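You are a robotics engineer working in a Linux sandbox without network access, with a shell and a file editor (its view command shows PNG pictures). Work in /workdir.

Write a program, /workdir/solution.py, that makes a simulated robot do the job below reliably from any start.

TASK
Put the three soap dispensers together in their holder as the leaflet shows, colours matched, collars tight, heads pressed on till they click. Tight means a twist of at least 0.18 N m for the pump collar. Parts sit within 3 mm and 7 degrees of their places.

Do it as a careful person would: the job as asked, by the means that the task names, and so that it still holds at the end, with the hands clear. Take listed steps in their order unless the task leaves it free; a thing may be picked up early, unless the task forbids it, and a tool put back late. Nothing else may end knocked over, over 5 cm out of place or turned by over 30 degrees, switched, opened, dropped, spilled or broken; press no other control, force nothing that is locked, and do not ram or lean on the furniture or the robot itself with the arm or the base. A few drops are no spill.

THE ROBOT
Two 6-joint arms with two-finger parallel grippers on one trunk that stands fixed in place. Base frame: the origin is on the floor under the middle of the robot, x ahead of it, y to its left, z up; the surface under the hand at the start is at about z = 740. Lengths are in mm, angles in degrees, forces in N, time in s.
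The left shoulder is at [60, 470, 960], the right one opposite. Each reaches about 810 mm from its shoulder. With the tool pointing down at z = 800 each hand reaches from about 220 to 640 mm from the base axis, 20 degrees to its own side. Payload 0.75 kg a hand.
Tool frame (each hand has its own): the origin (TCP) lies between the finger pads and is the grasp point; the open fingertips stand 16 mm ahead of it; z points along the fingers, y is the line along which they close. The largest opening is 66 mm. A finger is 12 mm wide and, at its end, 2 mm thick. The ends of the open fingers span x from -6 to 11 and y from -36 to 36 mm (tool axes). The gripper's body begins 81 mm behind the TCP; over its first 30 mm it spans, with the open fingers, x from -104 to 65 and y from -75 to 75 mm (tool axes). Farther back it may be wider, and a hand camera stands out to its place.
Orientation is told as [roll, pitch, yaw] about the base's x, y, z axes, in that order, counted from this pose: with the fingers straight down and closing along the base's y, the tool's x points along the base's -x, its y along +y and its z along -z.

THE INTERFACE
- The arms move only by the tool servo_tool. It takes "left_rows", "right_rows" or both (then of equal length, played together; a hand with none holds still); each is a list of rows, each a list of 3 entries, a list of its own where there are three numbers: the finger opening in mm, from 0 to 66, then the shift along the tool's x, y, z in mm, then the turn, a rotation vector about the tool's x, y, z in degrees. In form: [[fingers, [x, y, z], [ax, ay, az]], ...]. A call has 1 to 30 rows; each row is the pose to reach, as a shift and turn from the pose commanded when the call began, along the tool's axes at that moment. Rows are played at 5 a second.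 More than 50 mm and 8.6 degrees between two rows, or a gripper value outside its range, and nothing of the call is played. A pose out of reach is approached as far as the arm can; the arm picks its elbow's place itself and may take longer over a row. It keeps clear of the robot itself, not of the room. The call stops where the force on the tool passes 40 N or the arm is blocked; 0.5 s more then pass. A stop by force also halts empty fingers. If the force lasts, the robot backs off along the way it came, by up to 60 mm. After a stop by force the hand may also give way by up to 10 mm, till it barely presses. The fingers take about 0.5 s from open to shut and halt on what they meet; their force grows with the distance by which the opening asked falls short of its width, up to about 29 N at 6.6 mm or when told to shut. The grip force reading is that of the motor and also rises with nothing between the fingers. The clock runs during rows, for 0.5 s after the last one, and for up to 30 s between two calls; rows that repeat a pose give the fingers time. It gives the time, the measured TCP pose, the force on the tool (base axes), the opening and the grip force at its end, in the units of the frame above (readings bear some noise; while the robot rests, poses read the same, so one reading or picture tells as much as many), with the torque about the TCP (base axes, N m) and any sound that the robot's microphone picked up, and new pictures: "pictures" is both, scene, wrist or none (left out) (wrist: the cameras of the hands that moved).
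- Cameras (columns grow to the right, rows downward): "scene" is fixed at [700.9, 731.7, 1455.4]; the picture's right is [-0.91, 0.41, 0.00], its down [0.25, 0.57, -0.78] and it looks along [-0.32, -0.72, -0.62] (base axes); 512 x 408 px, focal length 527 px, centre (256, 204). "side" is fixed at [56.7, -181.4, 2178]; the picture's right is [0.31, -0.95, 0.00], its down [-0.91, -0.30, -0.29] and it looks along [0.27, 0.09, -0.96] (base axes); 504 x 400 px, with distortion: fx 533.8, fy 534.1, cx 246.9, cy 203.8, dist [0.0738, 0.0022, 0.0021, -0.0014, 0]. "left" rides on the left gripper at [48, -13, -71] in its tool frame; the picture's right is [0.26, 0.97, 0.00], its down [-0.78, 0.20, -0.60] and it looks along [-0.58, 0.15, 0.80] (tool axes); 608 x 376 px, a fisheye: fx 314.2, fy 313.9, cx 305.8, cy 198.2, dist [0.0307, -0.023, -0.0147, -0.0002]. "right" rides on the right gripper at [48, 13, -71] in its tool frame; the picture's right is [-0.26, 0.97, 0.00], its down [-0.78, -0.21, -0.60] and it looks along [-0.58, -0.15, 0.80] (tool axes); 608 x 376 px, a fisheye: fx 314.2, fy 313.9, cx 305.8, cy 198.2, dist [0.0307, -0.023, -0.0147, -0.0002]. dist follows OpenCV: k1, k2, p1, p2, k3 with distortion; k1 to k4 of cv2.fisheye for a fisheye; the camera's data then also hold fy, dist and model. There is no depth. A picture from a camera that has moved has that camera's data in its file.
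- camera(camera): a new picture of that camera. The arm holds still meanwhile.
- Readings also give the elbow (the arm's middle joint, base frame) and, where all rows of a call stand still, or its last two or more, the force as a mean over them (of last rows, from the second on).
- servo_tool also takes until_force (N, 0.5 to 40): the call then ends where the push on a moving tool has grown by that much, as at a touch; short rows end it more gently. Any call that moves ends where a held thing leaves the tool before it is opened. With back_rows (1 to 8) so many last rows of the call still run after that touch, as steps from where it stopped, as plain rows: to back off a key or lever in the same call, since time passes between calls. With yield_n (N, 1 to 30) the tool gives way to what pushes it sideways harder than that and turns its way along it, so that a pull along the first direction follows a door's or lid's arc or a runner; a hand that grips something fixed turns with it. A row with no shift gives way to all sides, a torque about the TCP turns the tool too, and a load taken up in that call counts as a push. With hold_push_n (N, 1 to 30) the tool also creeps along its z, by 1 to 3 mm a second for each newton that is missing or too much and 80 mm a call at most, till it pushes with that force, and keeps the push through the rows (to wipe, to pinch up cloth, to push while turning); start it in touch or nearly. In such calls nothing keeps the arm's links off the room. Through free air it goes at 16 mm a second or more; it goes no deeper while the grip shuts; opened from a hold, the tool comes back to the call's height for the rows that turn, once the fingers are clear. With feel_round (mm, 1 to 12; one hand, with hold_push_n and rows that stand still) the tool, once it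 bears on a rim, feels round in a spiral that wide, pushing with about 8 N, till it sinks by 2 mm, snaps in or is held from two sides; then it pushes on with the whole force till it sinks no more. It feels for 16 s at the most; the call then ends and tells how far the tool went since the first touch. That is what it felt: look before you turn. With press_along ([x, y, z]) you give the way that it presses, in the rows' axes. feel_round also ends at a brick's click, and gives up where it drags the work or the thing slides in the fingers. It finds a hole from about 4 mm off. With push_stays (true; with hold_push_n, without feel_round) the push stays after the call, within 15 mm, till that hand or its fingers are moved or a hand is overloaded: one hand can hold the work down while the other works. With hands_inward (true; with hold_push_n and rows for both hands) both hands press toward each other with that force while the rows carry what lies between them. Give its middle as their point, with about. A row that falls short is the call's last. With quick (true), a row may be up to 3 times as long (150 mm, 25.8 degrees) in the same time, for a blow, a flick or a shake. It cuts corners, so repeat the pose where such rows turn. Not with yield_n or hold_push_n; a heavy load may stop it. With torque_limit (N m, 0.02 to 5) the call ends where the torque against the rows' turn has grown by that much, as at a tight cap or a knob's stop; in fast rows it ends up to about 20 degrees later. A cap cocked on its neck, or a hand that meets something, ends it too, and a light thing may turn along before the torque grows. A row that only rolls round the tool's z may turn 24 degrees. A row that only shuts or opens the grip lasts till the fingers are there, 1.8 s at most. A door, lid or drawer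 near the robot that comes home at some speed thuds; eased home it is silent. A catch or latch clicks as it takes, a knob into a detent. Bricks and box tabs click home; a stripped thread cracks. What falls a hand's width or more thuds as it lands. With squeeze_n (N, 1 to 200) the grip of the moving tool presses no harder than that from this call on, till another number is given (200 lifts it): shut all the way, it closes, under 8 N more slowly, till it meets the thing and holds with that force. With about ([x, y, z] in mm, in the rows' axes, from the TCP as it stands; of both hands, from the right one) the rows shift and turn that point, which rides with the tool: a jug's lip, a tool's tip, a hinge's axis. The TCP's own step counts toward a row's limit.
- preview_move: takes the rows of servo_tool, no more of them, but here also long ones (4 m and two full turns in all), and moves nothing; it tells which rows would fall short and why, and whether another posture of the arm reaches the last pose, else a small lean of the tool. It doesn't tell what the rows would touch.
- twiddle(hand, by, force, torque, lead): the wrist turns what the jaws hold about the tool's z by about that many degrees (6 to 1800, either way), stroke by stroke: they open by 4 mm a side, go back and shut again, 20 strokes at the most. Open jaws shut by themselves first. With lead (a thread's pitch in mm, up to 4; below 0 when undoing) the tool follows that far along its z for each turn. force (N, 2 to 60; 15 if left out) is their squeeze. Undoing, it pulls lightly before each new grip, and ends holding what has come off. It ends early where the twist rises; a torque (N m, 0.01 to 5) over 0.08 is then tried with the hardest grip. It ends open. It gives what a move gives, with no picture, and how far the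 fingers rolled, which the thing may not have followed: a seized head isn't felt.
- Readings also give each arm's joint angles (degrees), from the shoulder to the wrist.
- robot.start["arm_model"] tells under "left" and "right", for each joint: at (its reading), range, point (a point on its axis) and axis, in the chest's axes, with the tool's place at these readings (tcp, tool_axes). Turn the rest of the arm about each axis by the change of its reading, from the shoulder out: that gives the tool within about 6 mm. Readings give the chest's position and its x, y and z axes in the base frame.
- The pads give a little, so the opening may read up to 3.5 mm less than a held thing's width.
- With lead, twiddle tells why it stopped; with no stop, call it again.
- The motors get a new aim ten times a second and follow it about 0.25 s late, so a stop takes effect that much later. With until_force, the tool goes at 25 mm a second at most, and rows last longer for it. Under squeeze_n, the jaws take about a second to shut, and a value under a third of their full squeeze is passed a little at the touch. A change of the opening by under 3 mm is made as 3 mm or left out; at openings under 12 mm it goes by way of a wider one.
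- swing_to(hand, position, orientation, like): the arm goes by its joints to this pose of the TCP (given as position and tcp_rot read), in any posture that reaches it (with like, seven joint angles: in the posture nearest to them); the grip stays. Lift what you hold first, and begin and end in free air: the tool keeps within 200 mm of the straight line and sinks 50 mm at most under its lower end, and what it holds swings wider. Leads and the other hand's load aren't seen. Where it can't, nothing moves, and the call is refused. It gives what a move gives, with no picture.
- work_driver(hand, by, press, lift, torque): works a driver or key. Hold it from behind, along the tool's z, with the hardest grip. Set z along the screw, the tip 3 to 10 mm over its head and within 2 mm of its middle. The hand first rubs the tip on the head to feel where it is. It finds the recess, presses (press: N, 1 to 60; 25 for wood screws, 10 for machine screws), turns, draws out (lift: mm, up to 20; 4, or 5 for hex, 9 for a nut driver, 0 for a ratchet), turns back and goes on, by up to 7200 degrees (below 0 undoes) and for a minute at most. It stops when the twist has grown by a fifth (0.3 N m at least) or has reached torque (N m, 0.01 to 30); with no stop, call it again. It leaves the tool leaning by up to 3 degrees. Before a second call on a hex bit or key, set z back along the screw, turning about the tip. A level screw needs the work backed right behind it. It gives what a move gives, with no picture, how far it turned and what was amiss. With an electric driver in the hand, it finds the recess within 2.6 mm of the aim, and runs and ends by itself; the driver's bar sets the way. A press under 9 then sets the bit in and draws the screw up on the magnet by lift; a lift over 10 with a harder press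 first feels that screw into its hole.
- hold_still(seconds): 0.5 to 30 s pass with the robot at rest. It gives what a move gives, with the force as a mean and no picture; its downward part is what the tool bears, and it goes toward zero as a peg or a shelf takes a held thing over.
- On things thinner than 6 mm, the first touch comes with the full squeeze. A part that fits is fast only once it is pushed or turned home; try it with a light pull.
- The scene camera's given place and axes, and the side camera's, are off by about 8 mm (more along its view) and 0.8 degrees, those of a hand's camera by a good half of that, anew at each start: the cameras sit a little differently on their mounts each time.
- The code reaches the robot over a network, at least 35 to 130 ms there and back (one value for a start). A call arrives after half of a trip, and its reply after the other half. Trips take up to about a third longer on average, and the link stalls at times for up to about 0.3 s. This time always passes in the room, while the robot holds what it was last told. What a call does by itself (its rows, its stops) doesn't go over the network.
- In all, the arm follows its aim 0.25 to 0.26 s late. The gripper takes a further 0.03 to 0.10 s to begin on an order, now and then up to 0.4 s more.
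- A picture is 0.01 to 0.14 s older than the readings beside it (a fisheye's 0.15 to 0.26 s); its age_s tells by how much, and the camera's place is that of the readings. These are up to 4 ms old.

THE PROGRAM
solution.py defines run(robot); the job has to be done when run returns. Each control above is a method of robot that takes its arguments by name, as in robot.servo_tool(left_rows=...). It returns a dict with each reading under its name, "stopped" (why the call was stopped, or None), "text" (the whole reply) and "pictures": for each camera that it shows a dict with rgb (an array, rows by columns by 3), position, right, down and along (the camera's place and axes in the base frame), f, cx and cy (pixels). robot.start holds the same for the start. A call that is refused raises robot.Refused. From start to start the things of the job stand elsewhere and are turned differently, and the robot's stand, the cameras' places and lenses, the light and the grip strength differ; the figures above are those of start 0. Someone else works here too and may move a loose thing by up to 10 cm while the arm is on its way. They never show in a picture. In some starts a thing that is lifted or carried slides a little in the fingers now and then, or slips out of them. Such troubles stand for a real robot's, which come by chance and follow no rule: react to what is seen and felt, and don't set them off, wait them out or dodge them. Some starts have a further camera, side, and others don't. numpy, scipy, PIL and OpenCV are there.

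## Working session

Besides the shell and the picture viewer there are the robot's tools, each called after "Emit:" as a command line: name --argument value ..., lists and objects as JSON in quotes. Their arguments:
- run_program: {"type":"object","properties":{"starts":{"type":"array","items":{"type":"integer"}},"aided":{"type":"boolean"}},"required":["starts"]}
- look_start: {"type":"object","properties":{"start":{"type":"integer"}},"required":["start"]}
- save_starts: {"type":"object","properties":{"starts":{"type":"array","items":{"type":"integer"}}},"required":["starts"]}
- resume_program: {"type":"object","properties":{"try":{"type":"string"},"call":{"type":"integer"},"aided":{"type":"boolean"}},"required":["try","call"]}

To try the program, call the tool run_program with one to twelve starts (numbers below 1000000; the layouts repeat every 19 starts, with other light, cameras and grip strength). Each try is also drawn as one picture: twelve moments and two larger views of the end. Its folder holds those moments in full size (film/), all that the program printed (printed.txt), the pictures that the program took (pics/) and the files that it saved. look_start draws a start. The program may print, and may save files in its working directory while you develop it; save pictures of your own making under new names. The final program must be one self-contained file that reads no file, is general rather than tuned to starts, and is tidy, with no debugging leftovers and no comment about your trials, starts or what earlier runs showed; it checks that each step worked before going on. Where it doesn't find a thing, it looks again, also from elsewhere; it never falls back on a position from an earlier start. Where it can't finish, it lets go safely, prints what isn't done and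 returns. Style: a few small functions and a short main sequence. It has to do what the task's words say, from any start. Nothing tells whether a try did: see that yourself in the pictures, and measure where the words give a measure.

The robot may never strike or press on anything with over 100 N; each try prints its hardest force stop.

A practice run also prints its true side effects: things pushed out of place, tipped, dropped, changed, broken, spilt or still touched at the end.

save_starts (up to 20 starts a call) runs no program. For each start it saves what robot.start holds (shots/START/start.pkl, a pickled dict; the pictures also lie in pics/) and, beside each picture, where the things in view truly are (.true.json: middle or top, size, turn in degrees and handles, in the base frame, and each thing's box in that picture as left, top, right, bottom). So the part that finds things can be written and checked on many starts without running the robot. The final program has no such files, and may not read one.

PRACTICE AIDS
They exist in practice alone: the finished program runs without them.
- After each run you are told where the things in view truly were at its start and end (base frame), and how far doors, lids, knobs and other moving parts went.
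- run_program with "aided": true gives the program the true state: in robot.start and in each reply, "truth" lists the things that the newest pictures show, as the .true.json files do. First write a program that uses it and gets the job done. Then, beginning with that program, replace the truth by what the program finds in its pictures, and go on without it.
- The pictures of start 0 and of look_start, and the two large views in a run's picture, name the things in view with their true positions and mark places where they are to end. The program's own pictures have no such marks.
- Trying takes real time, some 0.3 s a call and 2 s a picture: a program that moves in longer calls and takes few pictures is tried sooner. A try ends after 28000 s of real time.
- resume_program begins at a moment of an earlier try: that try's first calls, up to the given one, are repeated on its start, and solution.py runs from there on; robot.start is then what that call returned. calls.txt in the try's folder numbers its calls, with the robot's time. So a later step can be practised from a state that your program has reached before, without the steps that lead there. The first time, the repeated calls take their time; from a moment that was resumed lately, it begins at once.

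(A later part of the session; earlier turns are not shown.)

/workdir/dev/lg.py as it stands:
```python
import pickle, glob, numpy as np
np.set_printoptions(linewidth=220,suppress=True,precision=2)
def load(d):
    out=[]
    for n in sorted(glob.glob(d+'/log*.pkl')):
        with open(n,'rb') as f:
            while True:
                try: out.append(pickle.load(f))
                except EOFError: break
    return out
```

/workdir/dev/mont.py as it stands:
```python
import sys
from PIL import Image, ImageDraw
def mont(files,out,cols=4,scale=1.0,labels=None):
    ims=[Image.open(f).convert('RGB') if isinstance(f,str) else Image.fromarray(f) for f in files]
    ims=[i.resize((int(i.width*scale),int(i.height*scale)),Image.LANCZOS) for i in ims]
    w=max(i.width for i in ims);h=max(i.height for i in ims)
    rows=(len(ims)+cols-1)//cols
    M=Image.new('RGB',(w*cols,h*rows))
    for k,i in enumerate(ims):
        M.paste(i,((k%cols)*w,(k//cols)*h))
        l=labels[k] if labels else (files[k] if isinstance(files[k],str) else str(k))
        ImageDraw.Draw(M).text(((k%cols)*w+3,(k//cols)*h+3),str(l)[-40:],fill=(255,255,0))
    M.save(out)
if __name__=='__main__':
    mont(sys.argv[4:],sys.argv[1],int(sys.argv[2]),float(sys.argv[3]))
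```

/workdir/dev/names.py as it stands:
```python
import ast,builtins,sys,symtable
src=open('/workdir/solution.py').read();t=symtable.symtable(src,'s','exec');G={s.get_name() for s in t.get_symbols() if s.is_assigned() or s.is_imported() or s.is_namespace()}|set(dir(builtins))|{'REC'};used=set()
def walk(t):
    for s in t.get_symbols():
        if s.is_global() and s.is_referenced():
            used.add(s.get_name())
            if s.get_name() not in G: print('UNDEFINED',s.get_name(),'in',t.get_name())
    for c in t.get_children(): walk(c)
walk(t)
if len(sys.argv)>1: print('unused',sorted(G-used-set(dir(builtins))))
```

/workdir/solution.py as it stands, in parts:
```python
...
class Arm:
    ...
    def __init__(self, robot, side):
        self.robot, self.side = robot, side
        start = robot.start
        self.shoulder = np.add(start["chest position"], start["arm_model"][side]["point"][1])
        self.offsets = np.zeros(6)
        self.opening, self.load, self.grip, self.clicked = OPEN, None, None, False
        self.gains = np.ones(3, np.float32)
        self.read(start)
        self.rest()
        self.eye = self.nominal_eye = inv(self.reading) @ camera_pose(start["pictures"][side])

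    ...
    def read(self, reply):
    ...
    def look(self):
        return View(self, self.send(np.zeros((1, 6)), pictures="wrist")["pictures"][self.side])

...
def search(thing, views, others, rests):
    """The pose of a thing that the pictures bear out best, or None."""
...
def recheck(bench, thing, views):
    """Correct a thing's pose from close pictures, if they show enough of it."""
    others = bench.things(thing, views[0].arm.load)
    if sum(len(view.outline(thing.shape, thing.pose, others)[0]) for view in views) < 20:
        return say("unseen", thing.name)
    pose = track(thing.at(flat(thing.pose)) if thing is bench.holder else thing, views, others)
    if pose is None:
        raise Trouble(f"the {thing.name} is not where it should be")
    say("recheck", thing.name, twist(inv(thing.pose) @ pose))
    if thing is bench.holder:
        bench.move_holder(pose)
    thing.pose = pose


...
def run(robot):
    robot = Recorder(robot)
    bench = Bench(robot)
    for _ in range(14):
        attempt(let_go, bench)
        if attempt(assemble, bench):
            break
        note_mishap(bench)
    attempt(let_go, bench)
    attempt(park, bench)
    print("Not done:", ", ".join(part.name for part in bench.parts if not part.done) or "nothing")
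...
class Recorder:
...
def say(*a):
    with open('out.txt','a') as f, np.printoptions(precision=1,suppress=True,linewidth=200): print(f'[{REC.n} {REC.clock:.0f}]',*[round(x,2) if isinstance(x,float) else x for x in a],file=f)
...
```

```bash
cd /workdir; cat runs/026_start28/printed.txt | tail -30 | cut -c1-400; ls runs/026_start28; cat dev/sn.py
```

```text
Trouble: the left arm stopped: stopped in row 5 (left hand): the held thing left the tool; the commanded pose is now the measured one.
Not done: nothing
calls.txt
film
film.png
log.pkl
log00437.pkl
out.txt
pics
printed.txt
snap1014.pkl
snap1050.pkl
snap1119.pkl
snap1191.pkl
snap1194.pkl
snap1197.pkl
snap179.pkl
snap224.pkl
snap283.pkl
snap328.pkl
snap372.pkl
snap423.pkl
snap472.pkl
snap521.pkl
snap634.pkl
snap743.pkl
snap846.pkl
snap893.pkl
snap966.pkl
solution.py
"""exec: snapshot helpers. B,V=at(run,snap,[calls]) gives the bench at the snapshot and views at these calls"""
exec(open('/workdir/dev/dv.py').read())
exec(open('/workdir/dev/rec.py').read())
REC=NS(n=0,clock=0);np.set_printoptions(precision=2,suppress=True,linewidth=200)
say=lambda *a:0
@functools.lru_cache(2)
def log(run): return {l['n']:l for l in load('/workdir/runs/'+run) if l['name']!='note'}
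def snaps(run): return sorted(int(f.split('snap')[-1][:-4]) for f in glob.glob(f'/workdir/runs/{run}/snap*.pkl'))
def at(run,n,ns):
    B=restore(None,run,n);V=[]
    for k in ns:
        r=log(run)[k]['r']
        for a in B.arms:
            if a.side in r.get('pictures',{}): v=mkview(a,r);v.n=k;v.truth=r.get('truth');V.append(v)
    return B,V
def show(items,scale=1,cols=2,out='/workdir/v/a.png',box=None):
    ims=[]
    for v,things in items:
        im=draw(v,np.zeros((0,3)),scale)
        for t,c in zip(things,itertools.cycle([(255,0,255),(0,255,255),(255,255,0)])): im=draw(v,place(inv(v.pose)@t.pose,v.outline(t.shape,t.pose,[])[0]),scale,c,im)
        ims.append(im if box is None else im[int(box[1]*scale):int(box[3]*scale),int(box[0]*scale):int(box[2]*scale)])
    mont(ims,out,cols,1,[v.n for v,_ in items])
```

```bash
cd /workdir; cat dev/t_mock.py; echo ------; cat dev/mock.py; echo -----; cat dev/dv.py
```

```text
"""python dev/t_mock.py EDGE JITTER layouts.. : the whole job on the mock robot, from the true layouts (or a RUN's first snapshot)"""
import sys
ARGS=sys.argv[1:];sys.argv=['x']
exec(open('/workdir/dev/mock.py').read())
exec(open('/workdir/dev/t_plan.py').read().split('for s in map')[0].split('\n',1)[1])
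_close,_Bench=close_on,Bench
for s in ARGS[2:]:
    close_on,Bench=_close,_Bench;say=lambda *a:0;t=time.time();rng=np.random.default_rng([int(ARGS[1]),len(s),int(s.split('start')[-1])])
    if '_' in s:
        REC=NS(n=0,clock=0);B=restore(None,s,min(int(f.split('snap')[-1][:-4]) for f in glob.glob(f'runs/{s}/snap*.pkl')))
    else:
        B=truth_bench(s)
        if int(ARGS[1]):
            d=shift(*rng.uniform(-15,15,2))@shift(450)@turn('z',rng.uniform(-2,2))@shift(-450)
            for p in B.things(): p.pose=d@p.pose
            for p in rng.choice([B.holder]*4+[p for p in B.parts if p.shape not in CARRIERS],1):
                for _ in range(50):
                    q=shift(*rng.uniform(-70,70,2))@p.pose
                    if p.at(q).gap(B.things(p))>10 and 265<place(q,p.shape.points)[:,0].min() and place(q,p.shape.points)[:,0].max()<675: p.pose=q;break
        edge=min(int(ARGS[0]),min(place(p.pose,p.shape.points)[:,0].min() for p in B.things())-5);B.bare&=CELLS[...,0]>edge
    R=mock(B);out=[]
    def say(*a):
        if a[0]=='slide': out.append(f'S{a[1][5]:.0f}{a[2][[0,1,5]].round()}{a[4].round() if norm(a[4])>1 else str()}'.replace('. ',' ').replace('.]',']').replace('  ',' '))
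        if a[0]=='ASIDE': out.append(a[1].split(' (')[0].split()[-1][:2])
        if a[0]=='TROUBLE': out.append(f'!{a[1]}{a[2]}');raise KeyboardInterrupt
    Bench=lambda r:B;Recorder=lambda r:r;_print=print;print=lambda *a,**k:out.append(' '.join(a)) if a[0].startswith('Not') and a[1]!='nothing' else 0
    try: run(R)
    except KeyboardInterrupt: pass
    print=_print;print(s,*out,'|',round(R.clock),round(time.time()-t),'s',flush=True)
------
"""crash test without the simulator: perfect kinematic robot, vision that always agrees. python dev/mock.py RUN (its first survey gives the scene)"""
exec(open('/workdir/dev/t_map.py').read())
exec(open('/workdir/dev/rec.py').read())
np.set_printoptions(precision=0,suppress=True,linewidth=200)
class Fake:
    class Refused(Exception): pass
    def __init__(s,B): s.B=B;s.n=0;s.clock=0;s.cmd={a.side:a.forward(a.motors-sag(a.motors)) for a in B.arms};s.truth=[]
    def servo_tool(s,pictures=None,**kw):
        (k,rows),=kw.items();side=k[:-5];a=next(a for a in s.B.arms if a.side==side);s.n+=1;s.clock+=.5+len(rows)/5
        P=[np.eye(4)]+[from_twist(np.r_[r[1],r[2]]) for r in rows];d=np.array([twist(inv(p)@q) for p,q in zip(P,P[1:])])
        roll=(norm(d[:,:3],axis=1)<1)&(norm(d[:,3:5],axis=1)<.5)
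        if (norm(d[:,:3],axis=1)>50).any() or (norm(d[:,3:],axis=1)>np.where(roll,24,8.6)).any(): raise s.Refused('row too long')
        T=s.cmd[side]=s.cmd[side]@P[-1];q=a.solve(T);T=a.forward(q+sag(q+sag(q)))
        w=rows[-1][0] or s.want
        col=[p for p in s.B.parts if p.shape is COLLAR and s.B.height(p)<99 and not p.done]
        tq=.5 if col and (col[0].pose-s.B.holder.pose@col[0].seat)[2,3]<.1 else .1
        return {side+'_position':T[:3,3],side+'_tcp_rot':Rotation.from_matrix((T@inv(DOWN))[:3,:3]).as_euler('xyz',degrees=True),side+'_gripper_width':w,side+'_wrist_force':[0,0,0],side+'_torque':[0,0,tq],'heard':'snap','stopped':None,'text':'','pictures':{side:PIC}}
def mock(B):
    global fit,close_on,PIC,REC,say,snap,tell,take_stock
    REC=R=Fake(B);PIC=pickle.load(open('/workdir/shots/0/start.pkl','rb'))['pictures']['left']
    for a in B.arms: a.robot=R;a.rest()
    fit=lambda thing,*a,**k:(thing.pose,1.-1e-4*abs(wrap(heading(thing.pose[:3,0])-heading(a[0][0].tool[:3,0]),90)) if a[0] else 1)
    c=close_on
    def close_on(arm,tool,width): R.want=width;c(arm,tool,width)
    say=lambda *a:print(R.n,round(R.clock),*a) if a[0].isupper() else 0
    snap=tell=take_stock=lambda *a:0
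    return R
if 'mock' in sys.argv[0]:
    say=lambda *a:0;B=first(sys.argv[1])[0];R=mock(B);Bench=lambda r:B;Recorder=lambda r:r;run(R)
-----
import sys,pickle,glob,types,os; sys.path.insert(0,'/workdir/dev')
from mont import mont
from lg import load
for f in sorted(glob.glob('/workdir/src/*.py')): exec(compile(open(f).read(),f,'exec'))
NS=types.SimpleNamespace
CAL={(0,'left'):([0.5,-0.2,0,-2.4,-0.4,-1.7],[-4.3,-4.7,4.9,-0.1,0.4,0.3]),(0,'right'):([-0.9,-0.1,0.3,0.5,1.5,-2.7],[-2.2,1.1,0.7,-0.1,0.2,0.1]),
(2,'left'):([-0.2,0,-0.2,0.1,0.2,-4.1],[-1.4,2.7,1,-0.2,-0.3,-0.3]),(2,'right'):([-0.3,0,-0.1,1,0.4,-0.7],[1.5,-0.6,8.2,0.4,0.6,0.3]),
(9,'left'):([0.6,-0.4,-0.1,-1.5,1.2,-3.6],[-0.8,-2.6,-3.1,-0.3,-0.1,-0.1]),(9,'right'):([-0.4,-0.1,-0.2,3.1,-0.8,-2.8],[-2.6,3.3,5,-0.1,0.1,0.1])}
def mkarm(s,side):
    A=Arm(NS(start=pickle.load(open(f'/workdir/shots/{s}/start.pkl','rb'))),side)
    if (s,side) in CAL: A.offsets=np.array(CAL[s,side][0]);A.eye=A.nominal_eye@from_twist(CAL[s,side][1])
    return A
def dec(p): return p if p['rgb'].ndim==3 else dict(p,rgb=cv2.imdecode(p['rgb'],1))
def mkview(A,r): A.read(r);return View(A,dec(r['pictures'][A.side]))
def logviews(d,upto=10**9):
    L=load(d);st=dict(L[0]['r']);st['pictures']={k:dec(p) for k,p in st['pictures'].items()};AR={s:Arm(NS(start=st),s) for s in ('left','right')};V=[]
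    for l in L:
        if l['name']=='note' or l['n']>upto: continue
        for s,A in AR.items():
            if s+'_position' in l['r']: A.read(l['r'])
            if s in l['r'].get('pictures',{}): v=View(A,dec(l['r']['pictures'][s]));v.n=l['n'];v.truth=l['r'].get('truth');V.append(v)
    return L,AR,V
def draw(v,pts,scale=2,col=(0,255,0),img=None,gamma=.7):
    im=(255*(np.clip(cv2.resize(v.rgb,None,fx=scale,fy=scale,interpolation=cv2.INTER_CUBIC),0,255)/255)**gamma).astype(np.uint8) if img is None else img
    for u in (v.pixels(pts)+.5)*scale-.5:
        x,y=np.round(u).astype(int)
        if 0<=y<im.shape[0] and 0<=x<im.shape[1]: im[y:y+1+(scale>2),x:x+1+(scale>2)]=col
    return im
def crop(v,pts,size=400,pad=15,**k):
    u=v.pixels(pts);c=(u.min(0)+u.max(0))/2;h=(u.max(0)-u.min(0)).max()/2+pad;sc=min(size/(2*h),5)
    im=draw(v,pts,sc,**k);return cv2.getRectSubPix(im,(size,size),tuple(np.round(c*sc)+.5))
def fitdims(make,D,sig,obs,nposes,psig,reaches=(8,5,3,3)):
    """obs: (view,colour,posefn(x)->pose,pose index,others,variant)"""
    D0=np.array(D,float);x=np.r_[D0,np.zeros(6*nposes)];n=len(D0)
    def model(x,vis):
        sh={k:make(x[:n],k) for k in {o[5] for o in obs}};out=[]
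        for v,c,pf,i,oth,k in obs:
            P=pf(x[n+6*i:n+6*i+6]);p,nn=v.outline(sh[k],P,oth if vis else []);out.append((unit(place(inv(v.pose)@P,p)),nn))
        return out
    for reach in reaches:
        E=[]
        for (p,nn),o in zip(model(x,1),obs):
            m=o[0].edges(o[1],p,nn,reach);ok=~np.isnan(m);E.append((unit(p+nn*m[:,None]/314)[ok],nn[ok]))
        def res(x):
            r=[]
            for (p,nn),(e,en) in zip(model(x,0),E):
                j=(norm(e[:,None]-p,axis=2)+(en@nn.T<.7)).argmin(1);r.append((e*nn[j]).sum(1)*314)
            return np.concatenate(r)
        for _ in range(2):
            r=res(x);w=1/np.sqrt(1+(r/(reach/4))**2);J=np.array([(res(x+.02*e)-r)/.02 for e in np.eye(len(x))]).T;w*=abs(J).max(1)<25;J*=w[:,None]
            Pm=np.diag(4/np.r_[np.broadcast_to(sig,n),np.tile(psig,nposes)]**2);x=x-np.linalg.solve(J.T@J+Pm,J.T@(r*w)+Pm@(x-np.r_[D0,np.zeros(6*nposes)]))
    print(x[:n],'res',np.median(abs(r)).round(2),len(r));print(x[n:].reshape(-1,6))
    return x,model(x,1)
def pics(d,ns,out='/workdir/v/a.png',cols=2,box=None,scale=1):
    L=load('/workdir/runs/'+d);ims=[];lab=[]
    for l in L:
        if l['name']!='note' and l['n'] in ns:
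            for c,p in l['r']['pictures'].items():
                im=(255*(dec(p)['rgb']/255)**.75).astype(np.uint8);ims.append(im[box[1]:box[3],box[0]:box[2]] if box else im);lab.append(l['n'])
    mont(ims,out,cols,scale,lab)
def calls(d,ns):
    for l in load('/workdir/runs/'+d):
        if l['name']!='note' and l['n'] in ns:
            s='left' if 'left_rows' in l['kw'] else 'right';r=l['r'];row=l['kw'][s+'_rows'][-1]
            print(l['n'],r['clock'],round(row[0]),np.round(row[1],1),np.round(row[2],1),r[s+'_position'],r[s+'_joint angles'],r[s+'_wrist_force'],r[s+'_gripper_width'],r['stopped'] or '')
```

```bash
cd /workdir; cat > dev/final.py <<'EOF'
"""python dev/final.py : src/*.py without the dev hooks -> solution.py"""
import glob,re,subprocess
s=''.join(open(f).read() for f in sorted(glob.glob('/workdir/src/*.py')))
s=s.replace('return say("unseen", thing.name)','return').replace(' = self.nominal_eye','')
s=re.sub(r'(?m)^ *view = arm\.look\(\)\n *tell\(.*\n(.*)\[view\]',r'\1[arm.look()]',s)
s=re.sub(r'(?m)^ *(if [^\n]*: )?(say|snap|tell|meddle)\(.*\n','',s)
s=s.replace('    robot = Recorder(robot)\n','').rstrip()+'\n'
assert not re.search(r'\b(say|snap|tell|meddle)\(|Recorder|traceback|nominal',s)
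open('/workdir/solution.py','w').write(s)
print(s.count('\n'),'lines; long:',[i+1 for i,l in enumerate(s.split('\n')) if len(l)>120])
subprocess.run('python -m py_compile solution.py; python dev/names.py 1',shell=True,cwd='/workdir')
EOF
cp -r src /workdir/dev/src_026; python dev/final.py; cat src/*.py | diff - solution.py | grep '^>' ; python -m pyflakes solution.py 2>&1 | head
```

```text
unused ['KNUCKLE', 'REC', 'WEDGE', '_', 'run']
1501 lines; long: []
>         self.eye = inv(self.reading) @ camera_pose(start["pictures"][side])
>         return
>     recheck(bench, part, [arm.look()])
>         recheck(bench, head, [arm.look()])
>                 return recheck(bench, collar, [arm.look()])
python3.13: No module named pyflakes
```

Emit:
run_program --starts '[114,117,100,106,107,110,111,101,102,103,104,105]'

```text
start 114: the program ran to its end; ended at 2152 s after 1146 calls; force stops 0; side effects: none; picture: runs/027_start114/film.png
truly, at the start (base frame, mm): cream holder middle [421.0, -77.0, 757.0], turned -88.0 degrees; orange bottle middle [386.0, 387.0, 785.0], turned -75.0 degrees; pump insert middle [461.0, -263.0, 803.0], turned 88.0 degrees; orange name plate middle [356.0, 175.0, 761.0], turned -75.0 degrees; green bottle middle [435.0, 238.0, 785.0], turned -67.0 degrees; pump insert middle [460.0, -308.0, 803.0], turned 88.0 degrees; green name plate middle [321.0, 303.0, 761.0], turned -75.0 degrees; blue bottle middle [565.0, -64.0, 785.0], turned 1.0 degrees; pump insert middle [458.0, -353.0, 803.0], turned 88.0 degrees; blue name plate middle [339.0, 239.0, 761.0], turned -75.0 degrees; pump collar middle [311.0, -64.0, 748.0], turned -111.0 degrees; orange pump head middle [298.0, -193.0, 749.0], turned 143.0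 degrees; pump collar middle [658.0, -378.0, 748.0], turned 178.0 degrees; green pump head middle [307.0, 66.0, 749.0], turned 112.0 degrees; pump collar middle [595.0, -268.0, 748.0], turned -99.0 degrees; blue pump head middle [309.0, -311.0, 749.0], turned -146.0 degrees
truly, at the end (base frame, mm): cream holder middle [373.0, -38.0, 757.0], turned -81.0 degrees; orange bottle middle [374.0, 44.0, 795.0], turned -170.0 degrees; pump insert middle [374.0, 44.0, 821.0], turned 120.0 degrees; orange name plate middle [323.0, 35.0, 767.0], turned -80.0 degrees; green bottle middle [387.0, -34.0, 795.0], turned -81.0 degrees; pump insert middle [460.0, -309.0, 803.0], turned 89.0 degrees; green name plate middle [336.0, -44.0, 767.0], turned 100.0 degrees; blue bottle middle [496.0, 15.0, 765.0], turned 47.0 degrees; pump insert middle [387.0, -35.0, 821.0], turned 131.0 degrees; blue name plate middle [349.0, -122.0, 767.0], turned 100.0 degrees; pump collar middle [374.0, 44.0, 837.0], turned -145.0 degrees; orange pump head middle [578.0, 105.0, 750.0], turned -142.0 degrees; pump collar middle [658.0, -378.0, 748.0], turned 178.0 degrees; green pump head middle [376.0, -36.0, 872.0], turned -80.0 degrees; pump collar middle [387.0, -34.0, 837.0], turned -67.0 degrees; blue pump head middle [309.0, -311.0, 749.0], turned -146.0 degrees
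Trouble: the right arm stopped: stopped in row 7 (right hand): the held thing left the tool; the commanded pose is now the measured one.
The bottle (blue) is not found.
Trouble: the pump head (orange) is not where it should be.
The pump head (orange) is not found.
Not done: bottle (blue), pump insert (blue), collar (blue), pump head (blue), pump head (orange)

start 117: the program ran to its end; ended at 1690 s after 1098 calls; force stops 0; side effects: none; picture: runs/027_start117/film.png
truly, at the start (base frame, mm): cream holder middle [502.0, -61.0, 757.0], turned -172.0 degrees; orange bottle middle [322.0, 231.0, 785.0], turned 115.0 degrees; pump insert middle [520.0, -256.0, 803.0], turned 78.0 degrees; orange name plate middle [408.0, 203.0, 761.0], turned -102.0 degrees; green bottle middle [598.0, 110.0, 785.0], turned 30.0 degrees; pump insert middle [511.0, -300.0, 803.0], turned 78.0 degrees; green name plate middle [435.0, 332.0, 761.0], turned -102.0 degrees; blue bottle middle [572.0, 330.0, 785.0], turned 57.0 degrees; pump insert middle [502.0, -344.0, 803.0], turned 78.0 degrees; blue name plate middle [421.0, 267.0, 761.0], turned -102.0 degrees; pump collar middle [596.0, -166.0, 748.0], turned 175.0 degrees; orange pump head middle [375.0, -369.0, 749.0], turned -153.0 degrees; pump collar middle [328.0, -142.0, 748.0], turned 96.0 degrees; green pump head middle [392.0, -165.0, 749.0], turned -62.0 degrees; pump collar middle [410.0, -244.0, 748.0], turned 47.0 degrees; blue pump head middle [342.0, -234.0, 749.0], turned 111.0 degrees
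truly, at the end (base frame, mm): cream holder middle [371.0, -40.0, 757.0], turned -82.0 degrees; orange bottle middle [374.0, 41.0, 795.0], turned 98.0 degrees; pump insert middle [386.0, -38.0, 821.0], turned 99.0 degrees; orange name plate middle [323.0, 34.0, 767.0], turned -82.0 degrees; green bottle middle [385.0, -38.0, 795.0], turned 9.0 degrees; pump insert middle [373.0, 40.0, 821.0], turned 98.0 degrees; green name plate middle [334.0, -46.0, 767.0], turned 99.0 degrees; blue bottle middle [397.0, -118.0, 795.0], turned 9.0 degrees; pump insert middle [397.0, -118.0, 821.0], turned 113.0 degrees; blue name plate middle [345.0, -124.0, 767.0], turned 98.0 degrees; pump collar middle [397.0, -118.0, 837.0], turned -150.0 degrees; orange pump head middle [362.0, 39.0, 871.0], turned -82.0 degrees; pump collar middle [385.0, -38.0, 837.0], turned -164.0 degrees; green pump head middle [375.0, -39.0, 871.0], turned -81.0 degrees; pump collar middle [374.0, 41.0, 837.0], turned 64.0 degrees; blue pump head middle [387.0, -119.0, 872.0], turned -82.0 degrees
Not done: nothing

start 100: the program ran to its end; ended at 1850 s after 1182 calls; force stops 0; side effects: none; picture: runs/027_start100/film.png
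truly, at the start (base frame, mm): cream holder middle [412.0, -72.0, 757.0], turned -1.0 degrees; orange bottle middle [611.0, -19.0, 785.0], turned -88.0 degrees; pump insert middle [590.0, -294.0, 803.0], turned 106.0 degrees; orange name plate middle [401.0, 149.0, 761.0], turned -109.0 degrees; green bottle middle [586.0, 275.0, 785.0], turned 37.0 degrees; pump insert middle [602.0, -337.0, 803.0], turned 106.0 degrees; green name plate middle [445.0, 274.0, 761.0], turned -109.0 degrees; blue bottle middle [511.0, 47.0, 785.0], turned -111.0 degrees; pump insert middle [615.0, -380.0, 803.0], turned 106.0 degrees; blue name plate middle [423.0, 211.0, 761.0], turned -109.0 degrees; pump collar middle [455.0, -397.0, 748.0], turned -100.0 degrees; orange pump head middle [323.0, -248.0, 749.0], turned 136.0 degrees; pump collar middle [380.0, 47.0, 748.0], turned -48.0 degrees; green pump head middle [557.0, -203.0, 749.0], turned -46.0 degrees; pump collar middle [455.0, -200.0, 748.0], turned 5.0 degrees; blue pump head middle [403.0, -298.0, 749.0], turned -154.0 degrees
truly, at the end (base frame, mm): cream holder middle [372.0, -60.0, 757.0], turned -79.0 degrees; orange bottle middle [371.0, 21.0, 795.0], turned 12.0 degrees; pump insert middle [371.0, 21.0, 821.0], turned 171.0 degrees; orange name plate middle [320.0, 11.0, 767.0], turned -78.0 degrees; green bottle middle [386.0, -57.0, 795.0], turned 11.0 degrees; pump insert middle [401.0, -135.0, 821.0], turned 132.0 degrees; green name plate middle [335.0, -67.0, 767.0], turned -79.0 degrees; blue bottle middle [401.0, -135.0, 795.0], turned -79.0 degrees; pump insert middle [386.0, -57.0, 821.0], turned 149.0 degrees; blue name plate middle [351.0, -145.0, 767.0], turned -79.0 degrees; pump collar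 middle [401.0, -135.0, 837.0], turned -82.0 degrees; orange pump head middle [360.0, 19.0, 872.0], turned -79.0 degrees; pump collar middle [386.0, -57.0, 837.0], turned 40.0 degrees; green pump head middle [376.0, -59.0, 871.0], turned -79.0 degrees; pump collar middle [371.0, 21.0, 837.0], turned 13.0 degrees; blue pump head middle [391.0, -137.0, 872.0], turned -78.0 degrees
Not done: nothing

start 106: the program ran to its end; ended at 2186 s after 1311 calls; force stops 0; side effects: none; picture: runs/027_start106/film.png
truly, at the start (base frame, mm): cream holder middle [509.0, 85.0, 757.0], turned -112.0 degrees; orange bottle middle [426.0, 293.0, 785.0], turned -143.0 degrees; pump insert middle [466.0, -143.0, 803.0], turned 106.0 degrees; orange name plate middle [298.0, 131.0, 761.0], turned -99.0 degrees; green bottle middle [507.0, 383.0, 785.0], turned 62.0 degrees; pump insert middle [479.0, -186.0, 803.0], turned 106.0 degrees; green name plate middle [319.0, 261.0, 761.0], turned -99.0 degrees; blue bottle middle [298.0, 455.0, 785.0], turned -12.0 degrees; pump insert middle [491.0, -230.0, 803.0], turned 106.0 degrees; blue name plate middle [308.0, 196.0, 761.0], turned -99.0 degrees; pump collar middle [347.0, -274.0, 748.0], turned -29.0 degrees; orange pump head middle [278.0, -259.0, 749.0], turned -154.0 degrees; pump collar middle [271.0, -161.0, 748.0], turned 21.0 degrees; green pump head middle [369.0, -177.0, 749.0], turned -123.0 degrees; pump collar middle [577.0, -169.0, 748.0], turned 28.0 degrees; blue pump head middle [690.0, -285.0, 749.0], turned 24.0 degrees
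truly, at the end (base frame, mm): cream holder middle [365.0, -17.0, 757.0], turned -111.0 degrees; orange bottle middle [408.0, 52.0, 795.0], turned -111.0 degrees; pump insert middle [407.0, 52.0, 821.0], turned 127.0 degrees; orange name plate middle [359.0, 70.0, 767.0], turned -111.0 degrees; green bottle middle [378.0, -22.0, 795.0], turned 69.0 degrees; pump insert middle [350.0, -97.0, 821.0], turned 127.0 degrees; green name plate middle [330.0, -4.0, 767.0], turned 69.0 degrees; blue bottle middle [350.0, -97.0, 795.0], turned 69.0 degrees; pump insert middle [378.0, -22.0, 821.0], turned 135.0 degrees; blue name plate middle [300.0, -79.0, 767.0], turned 70.0 degrees; pump collar middle [350.0, -97.0, 837.0], turned -12.0 degrees; orange pump head middle [397.0, 56.0, 871.0], turned -112.0 degrees; pump collar middle [378.0, -22.0, 837.0], turned -9.0 degrees; green pump head middle [368.0, -18.0, 871.0], turned -111.0 degrees; pump collar middle [408.0, 52.0, 837.0], turned -31.0 degrees; blue pump head middle [340.0, -93.0, 871.0], turned -111.0 degrees
Trouble: there is no way to move the collar (orange).
Trouble: there is no way to move the collar (orange).
Trouble: there is no way to move the collar (orange).
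Trouble: there is no way to move the collar (orange).
Not done: nothing

start 107: the program ran to its end; ended at 2034 s after 1320 calls; force stops 0; side effects: none; picture: runs/027_start107/film.png
truly, at the start (base frame, mm): cream holder middle [489.0, 23.0, 757.0], turned -88.0 degrees; orange bottle middle [532.0, 261.0, 785.0], turned 53.0 degrees; pump insert middle [498.0, -198.0, 803.0], turned 100.0 degrees; orange name plate middle [326.0, 223.0, 761.0], turned -91.0 degrees; green bottle middle [636.0, 433.0, 785.0], turned 145.0 degrees; pump insert middle [506.0, -243.0, 803.0], turned 100.0 degrees; green name plate middle [327.0, 355.0, 761.0], turned -91.0 degrees; blue bottle middle [340.0, 106.0, 785.0], turned 47.0 degrees; pump insert middle [514.0, -287.0, 803.0], turned 100.0 degrees; blue name plate middle [327.0, 289.0, 761.0], turned -91.0 degrees; pump collar middle [407.0, -191.0, 748.0], turned -26.0 degrees; orange pump head middle [416.0, -367.0, 749.0], turned 179.0 degrees; pump collar middle [415.0, -274.0, 748.0], turned 163.0 degrees; green pump head middle [610.0, -76.0, 749.0], turned -34.0 degrees; pump collar middle [523.0, -437.0, 748.0], turned -33.0 degrees; blue pump head middle [744.0, -273.0, 749.0], turned 177.0 degrees
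truly, at the end (base frame, mm): cream holder middle [367.0, -44.0, 757.0], turned -81.0 degrees; orange bottle middle [367.0, 37.0, 795.0], turned 10.0 degrees; pump insert middle [367.0, 37.0, 821.0], turned 129.0 degrees; orange name plate middle [317.0, 29.0, 767.0], turned 100.0 degrees; green bottle middle [381.0, -43.0, 795.0], turned 100.0 degrees; pump insert middle [381.0, -43.0, 821.0], turned 147.0 degrees; green name plate middle [330.0, -51.0, 767.0], turned 99.0 degrees; blue bottle middle [394.0, -121.0, 795.0], turned -80.0 degrees; pump insert middle [394.0, -121.0, 821.0], turned 114.0 degrees; blue name plate middle [343.0, -129.0, 767.0], turned -80.0 degrees; pump collar middle [367.0, 37.0, 837.0], turned -21.0 degrees; orange pump head middle [356.0, 35.0, 871.0], turned -80.0 degrees; pump collar middle [394.0, -121.0, 837.0], turned 170.0 degrees; green pump head middle [370.0, -45.0, 871.0], turned -80.0 degrees; pump collar middle [381.0, -43.0, 837.0], turned 16.0 degrees; blue pump head middle [383.0, -123.0, 872.0], turned -81.0 degrees
Not done: nothing

start 110: the program ran to its end; ended at 2765 s after 1576 calls; force stops 0; side effects: none; picture: runs/027_start110/film.png
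truly, at the start (base frame, mm): cream holder middle [433.0, 74.0, 757.0], turned 174.0 degrees; orange bottle middle [516.0, 388.0, 785.0], turned -10.0 degrees; pump insert middle [505.0, -181.0, 803.0], turned 73.0 degrees; orange name plate middle [385.0, 192.0, 761.0], turned -89.0 degrees; green bottle middle [573.0, 230.0, 785.0], turned 79.0 degrees; pump insert middle [492.0, -224.0, 803.0], turned 73.0 degrees; green name plate middle [383.0, 324.0, 761.0], turned -89.0 degrees; blue bottle middle [330.0, -41.0, 785.0], turned 14.0 degrees; pump insert middle [478.0, -267.0, 803.0], turned 73.0 degrees; blue name plate middle [384.0, 258.0, 761.0], turned -89.0 degrees; pump collar middle [621.0, 51.0, 748.0], turned 3.0 degrees; orange pump head middle [375.0, -210.0, 749.0], turned -136.0 degrees; pump collar middle [393.0, -112.0, 748.0], turned -119.0 degrees; green pump head middle [411.0, -31.0, 749.0], turned -112.0 degrees; pump collar middle [616.0, -68.0, 748.0], turned -62.0 degrees; blue pump head middle [626.0, -293.0, 749.0], turned -46.0 degrees
truly, at the end (base frame, mm): cream holder middle [366.0, -38.0, 757.0], turned -77.0 degrees; orange bottle middle [363.0, 44.0, 795.0], turned -167.0 degrees; pump insert middle [380.0, -35.0, 821.0], turned 40.0 degrees; orange name plate middle [312.0, 31.0, 767.0], turned -77.0 degrees; green bottle middle [380.0, -35.0, 795.0], turned 12.0 degrees; pump insert middle [363.0, 44.0, 821.0], turned 102.0 degrees; green name plate middle [329.0, -46.0, 767.0], turned -78.0 degrees; blue bottle middle [397.0, -114.0, 795.0], turned -77.0 degrees; pump insert middle [397.0, -114.0, 821.0], turned 74.0 degrees; blue name plate middle [347.0, -124.0, 767.0], turned -77.0 degrees; pump collar middle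 [380.0, -35.0, 837.0], turned 20.0 degrees; orange pump head middle [352.0, 41.0, 871.0], turned -78.0 degrees; pump collar middle [363.0, 44.0, 837.0], turned -113.0 degrees; green pump head middle [460.0, 258.0, 750.0], turned -56.0 degrees; pump collar middle [397.0, -114.0, 837.0], turned -54.0 degrees; blue pump head middle [387.0, -116.0, 871.0], turned -77.0 degrees
Trouble: the left arm stopped: stopped in row 23 (left hand): the held thing left the tool; the commanded pose is now the measured one.
Trouble: the pump head (green) is not where it should be.
Trouble: the pump head (green) is not where it should be.
Trouble: the pump head (green) is not where it should be.
Trouble: the pump head (green) is not where it should be.
Trouble: the pump head (green) is not where it should be.
Trouble: the pump head (green) is not where it should be.
Not done: pump head (green)

start 111: the program ran to its end; ended at 1689 s after 1075 calls; force stops 0; side effects: none; picture: runs/027_start111/film.png
truly, at the start (base frame, mm): cream holder middle [464.0, -107.0, 757.0], turned -15.0 degrees; orange bottle middle [578.0, 92.0, 785.0], turned 118.0 degrees; pump insert middle [490.0, -335.0, 803.0], turned 103.0 degrees; orange name plate middle [412.0, 92.0, 761.0], turned -84.0 degrees; green bottle middle [504.0, 201.0, 785.0], turned -46.0 degrees; pump insert middle [500.0, -379.0, 803.0], turned 103.0 degrees; green name plate middle [398.0, 223.0, 761.0], turned -84.0 degrees; blue bottle middle [479.0, 79.0, 785.0], turned -92.0 degrees; pump insert middle [509.0, -423.0, 803.0], turned 103.0 degrees; blue name plate middle [405.0, 157.0, 761.0], turned -84.0 degrees; pump collar middle [295.0, -247.0, 748.0], turned -178.0 degrees; orange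 pump head middle [379.0, -334.0, 749.0], turned 84.0 degrees; pump collar middle [293.0, -34.0, 748.0], turned -110.0 degrees; green pump head middle [362.0, -253.0, 749.0], turned -6.0 degrees; pump collar middle [448.0, -579.0, 748.0], turned -48.0 degrees; blue pump head middle [418.0, -248.0, 749.0], turned -88.0 degrees
truly, at the end (base frame, mm): cream holder middle [381.0, -122.0, 757.0], turned -1.0 degrees; orange bottle middle [302.0, -107.0, 795.0], turned 89.0 degrees; pump insert middle [461.0, -109.0, 821.0], turned 148.0 degrees; orange name plate middle [301.0, -158.0, 767.0], turned -1.0 degrees; green bottle middle [382.0, -108.0, 795.0], turned -91.0 degrees; pump insert middle [301.0, -106.0, 821.0], turned 148.0 degrees; green name plate middle [381.0, -160.0, 767.0], turned -1.0 degrees; blue bottle middle [461.0, -109.0, 795.0], turned -91.0 degrees; pump insert middle [382.0, -107.0, 821.0], turned 154.0 degrees; blue name plate middle [461.0, -161.0, 767.0], turned -1.0 degrees; pump collar middle [382.0, -108.0, 837.0], turned 176.0 degrees; orange pump head middle [301.0, -117.0, 872.0], turned -2.0 degrees; pump collar middle [302.0, -107.0, 837.0], turned -57.0 degrees; green pump head middle [381.0, -118.0, 872.0], turned -2.0 degrees; pump collar middle [461.0, -109.0, 837.0], turned 5.0 degrees; blue pump head middle [461.0, -120.0, 871.0], turned -1.0 degrees
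Not done: nothing

start 101: the program ran to its end; ended at 1666 s after 1075 calls; force stops 0; side effects: none; picture: runs/027_start101/film.png
truly, at the start (base frame, mm): cream holder middle [509.0, -95.0, 757.0], turned -119.0 degrees; orange bottle middle [477.0, 108.0, 785.0], turned 19.0 degrees; pump insert middle [563.0, -287.0, 803.0], turned 87.0 degrees; orange name plate middle [346.0, 113.0, 761.0], turned -77.0 degrees; green bottle middle [418.0, 368.0, 785.0], turned 10.0 degrees; pump insert middle [560.0, -332.0, 803.0], turned 87.0 degrees; green name plate middle [316.0, 242.0, 761.0], turned -77.0 degrees; blue bottle middle [550.0, 203.0, 785.0], turned -172.0 degrees; pump insert middle [557.0, -377.0, 803.0], turned 87.0 degrees; blue name plate middle [331.0, 177.0, 761.0], turned -77.0 degrees; pump collar middle [454.0, -412.0, 748.0], turned 128.0 degrees; orange pump head middle [366.0, -298.0, 749.0], turned -137.0 degrees; pump collar middle [391.0, -504.0, 748.0], turned -27.0 degrees; green pump head middle [399.0, -425.0, 749.0], turned 173.0 degrees; pump collar middle [468.0, -508.0, 748.0], turned -119.0 degrees; blue pump head middle [395.0, -360.0, 749.0], turned 87.0 degrees
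truly, at the end (base frame, mm): cream holder middle [422.0, -157.0, 757.0], turned -159.0 degrees; orange bottle middle [501.0, -142.0, 795.0], turned 21.0 degrees; pump insert middle [428.0, -170.0, 821.0], turned 109.0 degrees; orange name plate middle [484.0, -93.0, 767.0], turned 21.0 degrees; green bottle middle [428.0, -171.0, 795.0], turned -159.0 degrees; pump insert middle [501.0, -142.0, 821.0], turned 113.0 degrees; green name plate middle [408.0, -121.0, 767.0], turned 21.0 degrees; blue bottle middle [352.0, -199.0, 795.0], turned 21.0 degrees; pump insert middle [352.0, -199.0, 821.0], turned 122.0 degrees; blue name plate middle [333.0, -151.0, 767.0], turned 21.0 degrees; pump collar middle [352.0, -199.0, 837.0], turned 159.0 degrees; orange pump head middle [497.0, -132.0, 871.0], turned -158.0 degrees; pump collar middle [501.0, -142.0, 837.0], turned 19.0 degrees; green pump head middle [424.0, -160.0, 871.0], turned -159.0 degrees; pump collar middle [428.0, -171.0, 837.0], turned -88.0 degrees; blue pump head middle [348.0, -189.0, 872.0], turned -158.0 degrees
Trouble: the bottle (green) is not where it should be.
Not done: nothing

start 102: the program ran to its end; ended at 1687 s after 1105 calls; force stops 0; side effects: none; picture: runs/027_start102/film.png
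truly, at the start (base frame, mm): cream holder middle [347.0, -103.0, 757.0], turned -79.0 degrees; orange bottle middle [411.0, 340.0, 785.0], turned 54.0 degrees; pump insert middle [478.0, -346.0, 803.0], turned 96.0 degrees; orange name plate middle [426.0, 117.0, 761.0], turned -112.0 degrees; green bottle middle [543.0, -38.0, 785.0], turned -13.0 degrees; pump insert middle [482.0, -391.0, 803.0], turned 96.0 degrees; green name plate middle [475.0, 240.0, 761.0], turned -112.0 degrees; blue bottle middle [571.0, 128.0, 785.0], turned 34.0 degrees; pump insert middle [487.0, -435.0, 803.0], turned 96.0 degrees; blue name plate middle [450.0, 178.0, 761.0], turned -112.0 degrees; pump collar middle [506.0, -246.0, 748.0], turned -45.0 degrees; orange pump head middle [431.0, -525.0, 749.0], turned 91.0 degrees; pump collar middle [277.0, -464.0, 748.0], turned 99.0 degrees; green pump head middle [396.0, -302.0, 749.0], turned -31.0 degrees; pump collar middle [518.0, -125.0, 748.0], turned 109.0 degrees; blue pump head middle [593.0, -229.0, 749.0], turned -22.0 degrees
truly, at the end (base frame, mm): cream holder middle [369.0, -124.0, 757.0], turned -79.0 degrees; orange bottle middle [368.0, -42.0, 795.0], turned 11.0 degrees; pump insert middle [383.0, -121.0, 821.0], turned 125.0 degrees; orange name plate middle [317.0, -53.0, 767.0], turned -80.0 degrees; green bottle middle [383.0, -122.0, 795.0], turned -169.0 degrees; pump insert middle [368.0, -42.0, 821.0], turned 119.0 degrees; green name plate middle [332.0, -130.0, 767.0], turned 101.0 degrees; blue bottle middle [398.0, -200.0, 795.0], turned 11.0 degrees; pump insert middle [398.0, -200.0, 821.0], turned 139.0 degrees; blue name plate middle [346.0, -209.0, 767.0], turned -80.0 degrees; pump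 collar middle [398.0, -200.0, 837.0], turned -37.0 degrees; orange pump head middle [357.0, -44.0, 871.0], turned -79.0 degrees; pump collar middle [383.0, -122.0, 837.0], turned 134.0 degrees; green pump head middle [372.0, -123.0, 872.0], turned -80.0 degrees; pump collar middle [368.0, -42.0, 837.0], turned 137.0 degrees; blue pump head middle [387.0, -202.0, 872.0], turned -79.0 degrees
Not done: nothing

start 103: the program ran to its end; ended at 2086 s after 1264 calls; force stops 0; side effects: none; picture: runs/027_start103/film.png
truly, at the start (base frame, mm): cream holder middle [415.0, -134.0, 757.0], turned -105.0 degrees; orange bottle middle [579.0, -143.0, 785.0], turned 111.0 degrees; pump insert middle [460.0, -321.0, 803.0], turned 87.0 degrees; orange name plate middle [269.0, -19.0, 761.0], turned -97.0 degrees; green bottle middle [525.0, 88.0, 785.0], turned -89.0 degrees; pump insert middle [458.0, -366.0, 803.0], turned 87.0 degrees; green name plate middle [285.0, 112.0, 761.0], turned -97.0 degrees; blue bottle middle [481.0, 325.0, 785.0], turned 134.0 degrees; pump insert middle [456.0, -411.0, 803.0], turned 87.0 degrees; blue name plate middle [277.0, 46.0, 761.0], turned -97.0 degrees; pump collar middle [452.0, -476.0, 748.0], turned -90.0 degrees; orange pump head middle [307.0, -411.0, 749.0], turned -80.0 degrees; pump collar middle [291.0, -229.0, 748.0], turned 26.0 degrees; green pump head middle [573.0, -296.0, 749.0], turned 27.0 degrees; pump collar middle [664.0, -384.0, 748.0], turned 5.0 degrees; blue pump head middle [361.0, -472.0, 749.0], turned 135.0 degrees
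truly, at the end (base frame, mm): cream holder middle [378.0, -43.0, 757.0], turned -91.0 degrees; orange bottle middle [394.0, 37.0, 795.0], turned 179.0 degrees; pump insert middle [390.0, -123.0, 821.0], turned 101.0 degrees; orange name plate middle [342.0, 39.0, 767.0], turned 89.0 degrees; green bottle middle [392.0, -43.0, 795.0], turned -179.0 degrees; pump insert middle [392.0, -43.0, 821.0], turned 134.0 degrees; green name plate middle [340.0, -42.0, 767.0], turned 88.0 degrees; blue bottle middle [390.0, -123.0, 795.0], turned 178.0 degrees; pump insert middle [394.0, 38.0, 821.0], turned 134.0 degrees; blue name plate middle [339.0, -121.0, 767.0], turned -91.0 degrees; pump collar middle [392.0, -43.0, 837.0], turned -113.0 degrees; orange pump head middle [383.0, 38.0, 871.0], turned -93.0 degrees; pump collar middle [394.0, 37.0, 837.0], turned 20.0 degrees; green pump head middle [389.0, -54.0, 871.0], turned -15.0 degrees; pump collar middle [390.0, -123.0, 837.0], turned 27.0 degrees; blue pump head middle [379.0, -123.0, 871.0], turned -93.0 degrees
Trouble: the pump head (orange) is not where it should be.
Not done: nothing

start 104: the program ran to its end; ended at 1869 s after 1137 calls; force stops 0; side effects: none; picture: runs/027_start104/film.png
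truly, at the start (base frame, mm): cream holder middle [454.0, -17.0, 757.0], turned -88.0 degrees; orange bottle middle [553.0, 316.0, 785.0], turned -133.0 degrees; pump insert middle [507.0, -205.0, 803.0], turned 75.0 degrees; orange name plate middle [289.0, 244.0, 761.0], turned -110.0 degrees; green bottle middle [512.0, 457.0, 785.0], turned 142.0 degrees; pump insert middle [495.0, -249.0, 803.0], turned 75.0 degrees; green name plate middle [335.0, 368.0, 761.0], turned -110.0 degrees; blue bottle middle [615.0, 138.0, 785.0], turned -14.0 degrees; pump insert middle [483.0, -292.0, 803.0], turned 75.0 degrees; blue name plate middle [312.0, 306.0, 761.0], turned -110.0 degrees; pump collar middle [381.0, 161.0, 748.0], turned -5.0 degrees; orange pump head middle [347.0, 23.0, 749.0], turned 116.0 degrees; pump collar middle [569.0, -75.0, 748.0], turned -50.0 degrees; green pump head middle [322.0, 108.0, 749.0], turned 146.0 degrees; pump collar middle [339.0, -111.0, 748.0], turned 65.0 degrees; blue pump head middle [332.0, -359.0, 749.0], turned 104.0 degrees
truly, at the end (base frame, mm): cream holder middle [368.0, -46.0, 757.0], turned -79.0 degrees; orange bottle middle [366.0, 34.0, 795.0], turned -169.0 degrees; orange name plate middle [315.0, 25.0, 767.0], turned 101.0 degrees; green bottle middle [382.0, -43.0, 795.0], turned 101.0 degrees; green name plate middle [331.0, -54.0, 767.0], turned 101.0 degrees; blue bottle middle [398.0, -121.0, 795.0], turned -79.0 degrees; pump insert middle [382.0, -43.0, 821.0], turned 102.0 degrees; blue name plate middle [347.0, -132.0, 767.0], turned 101.0 degrees; pump collar middle [366.0, 34.0, 837.0], turned -15.0 degrees; orange pump head middle [355.0, 32.0, 871.0], turned -77.0 degrees; pump collar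 middle [398.0, -121.0, 837.0], turned -56.0 degrees; green pump head middle [371.0, -45.0, 871.0], turned -78.0 degrees; pump collar middle [382.0, -43.0, 837.0], turned 55.0 degrees; blue pump head middle [387.0, -123.0, 872.0], turned -78.0 degrees; sign stand middle [306.0, 309.0, 746.0], turned -109.0 degrees; pump stand middle [493.0, -250.0, 781.0], turned -105.0 degrees
Not done: nothing

start 105: the program ran to its end; ended at 1662 s after 1103 calls; force stops 0; side effects: none; picture: runs/027_start105/film.png
truly, at the start (base frame, mm): cream holder middle [458.0, -46.0, 757.0], turned -92.0 degrees; orange bottle middle [305.0, -29.0, 785.0], turned -105.0 degrees; pump insert middle [429.0, -289.0, 803.0], turned 96.0 degrees; orange name plate middle [443.0, 168.0, 761.0], turned -77.0 degrees; green bottle middle [603.0, 225.0, 785.0], turned 24.0 degrees; pump insert middle [433.0, -333.0, 803.0], turned 96.0 degrees; green name plate middle [414.0, 297.0, 761.0], turned -77.0 degrees; blue bottle middle [570.0, -18.0, 785.0], turned 165.0 degrees; pump insert middle [438.0, -378.0, 803.0], turned 96.0 degrees; blue name plate middle [429.0, 233.0, 761.0], turned -77.0 degrees; pump collar middle [343.0, -155.0, 748.0], turned -123.0 degrees; orange pump head middle [311.0, -489.0, 749.0], turned 93.0 degrees; pump collar middle [309.0, -291.0, 748.0], turned -143.0 degrees; green pump head middle [345.0, -368.0, 749.0], turned 64.0 degrees; pump collar middle [340.0, -222.0, 748.0], turned 65.0 degrees; blue pump head middle [522.0, -281.0, 749.0], turned -57.0 degrees
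truly, at the end (base frame, mm): cream holder middle [370.0, -38.0, 757.0], turned -81.0 degrees; orange bottle middle [372.0, 44.0, 795.0], turned -81.0 degrees; pump insert middle [372.0, 44.0, 821.0], turned 111.0 degrees; orange name plate middle [320.0, 35.0, 767.0], turned -81.0 degrees; green bottle middle [385.0, -35.0, 795.0], turned 9.0 degrees; pump insert middle [397.0, -114.0, 821.0], turned 113.0 degrees; green name plate middle [333.0, -44.0, 767.0], turned -81.0 degrees; blue bottle middle [397.0, -114.0, 795.0], turned -171.0 degrees; pump insert middle [385.0, -35.0, 821.0], turned 130.0 degrees; blue name plate middle [346.0, -122.0, 767.0], turned -81.0 degrees; pump collar middle [372.0, 44.0, 837.0], turned 31.0 degrees; orange pump head middle [361.0, 42.0, 872.0], turned -81.0 degrees; pump collar middle [397.0, -114.0, 837.0], turned -146.0 degrees; green pump head middle [374.0, -37.0, 872.0], turned -81.0 degrees; pump collar middle [385.0, -35.0, 837.0], turned 100.0 degrees; blue pump head middle [387.0, -115.0, 871.0], turned -81.0 degrees
Not done: nothing
```

View /workdir/runs/027_start114/film.png

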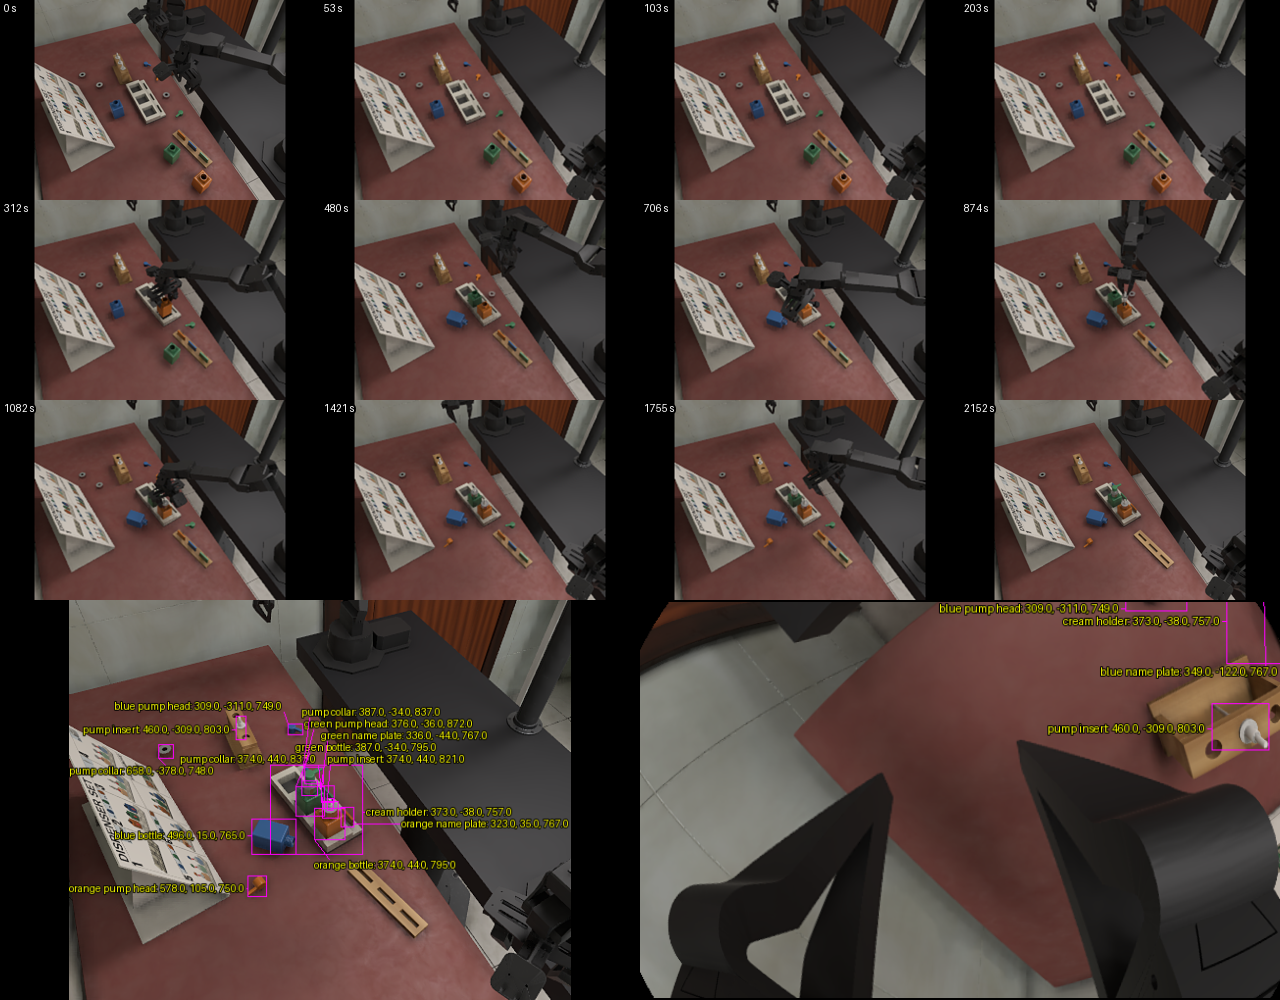

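```bash
cd /workdir; cp solution.py dev/final_027.py; ls runs/027_start103 runs/027_start103/film; ls runs/027_start103/pics | wc -l; ls runs/027_start103/pics | tail -40 | tr '\n' ' '; tail -5 runs/027_start103/calls.txt | cut -c1-300; cat runs/027_start103/pics/$(ls runs/027_start103/pics | grep json | tail -1) | head -c 1500
```

```text
runs/027_start103:
calls.txt
film
film.png
pics
printed.txt
solution.py

runs/027_start103/film:
00_0s.png
01_46s.png
02_122s.png
03_191s.png
04_295s.png
05_458s.png
06_699s.png
07_863s.png
08_1064s.png
09_1316s.png
10_1705s.png
11_2086s.png
296
838_left.json 838_left.png 840_left.json 840_left.png 842_left.json 842_left.png 844_left.json 844_left.png 846_left.json 846_left.png 848_left.json 848_left.png 851_right.json 851_right.png 865_right.json 865_right.png 867_right.json 867_right.png 897_right.json 897_right.png 899_right.json 899_right.png 914_right.json 914_right.png 927_right.json 927_right.png 930_right.json 930_right.png 944_right.json 944_right.png 946_right.json 946_right.png 972_right.json 972_right.png 974_right.json 974_right.png 976_right.json 976_right.png 989_right.json 989_right.png 1260 2068.8 s servo_tool
1261 2073.9 s servo_tool
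1262 2079.6 s servo_tool
1263 2080.4 s servo_tool
1264 2086.1 s servo_tool
{"position": [297.4, -336.1, 862.7], "right": [-0.3277, 0.9444, 0.0248], "down": [0.7525, 0.245, 0.6113], "along": [0.5713, 0.2191, -0.791], "f": 314.2, "cx": 305.8, "cy": 198.2, "fy": 313.9, "dist": [0.0307, -0.023, -0.0147, -0.0002], "model": "fisheye", "age_s": 0.198}
```

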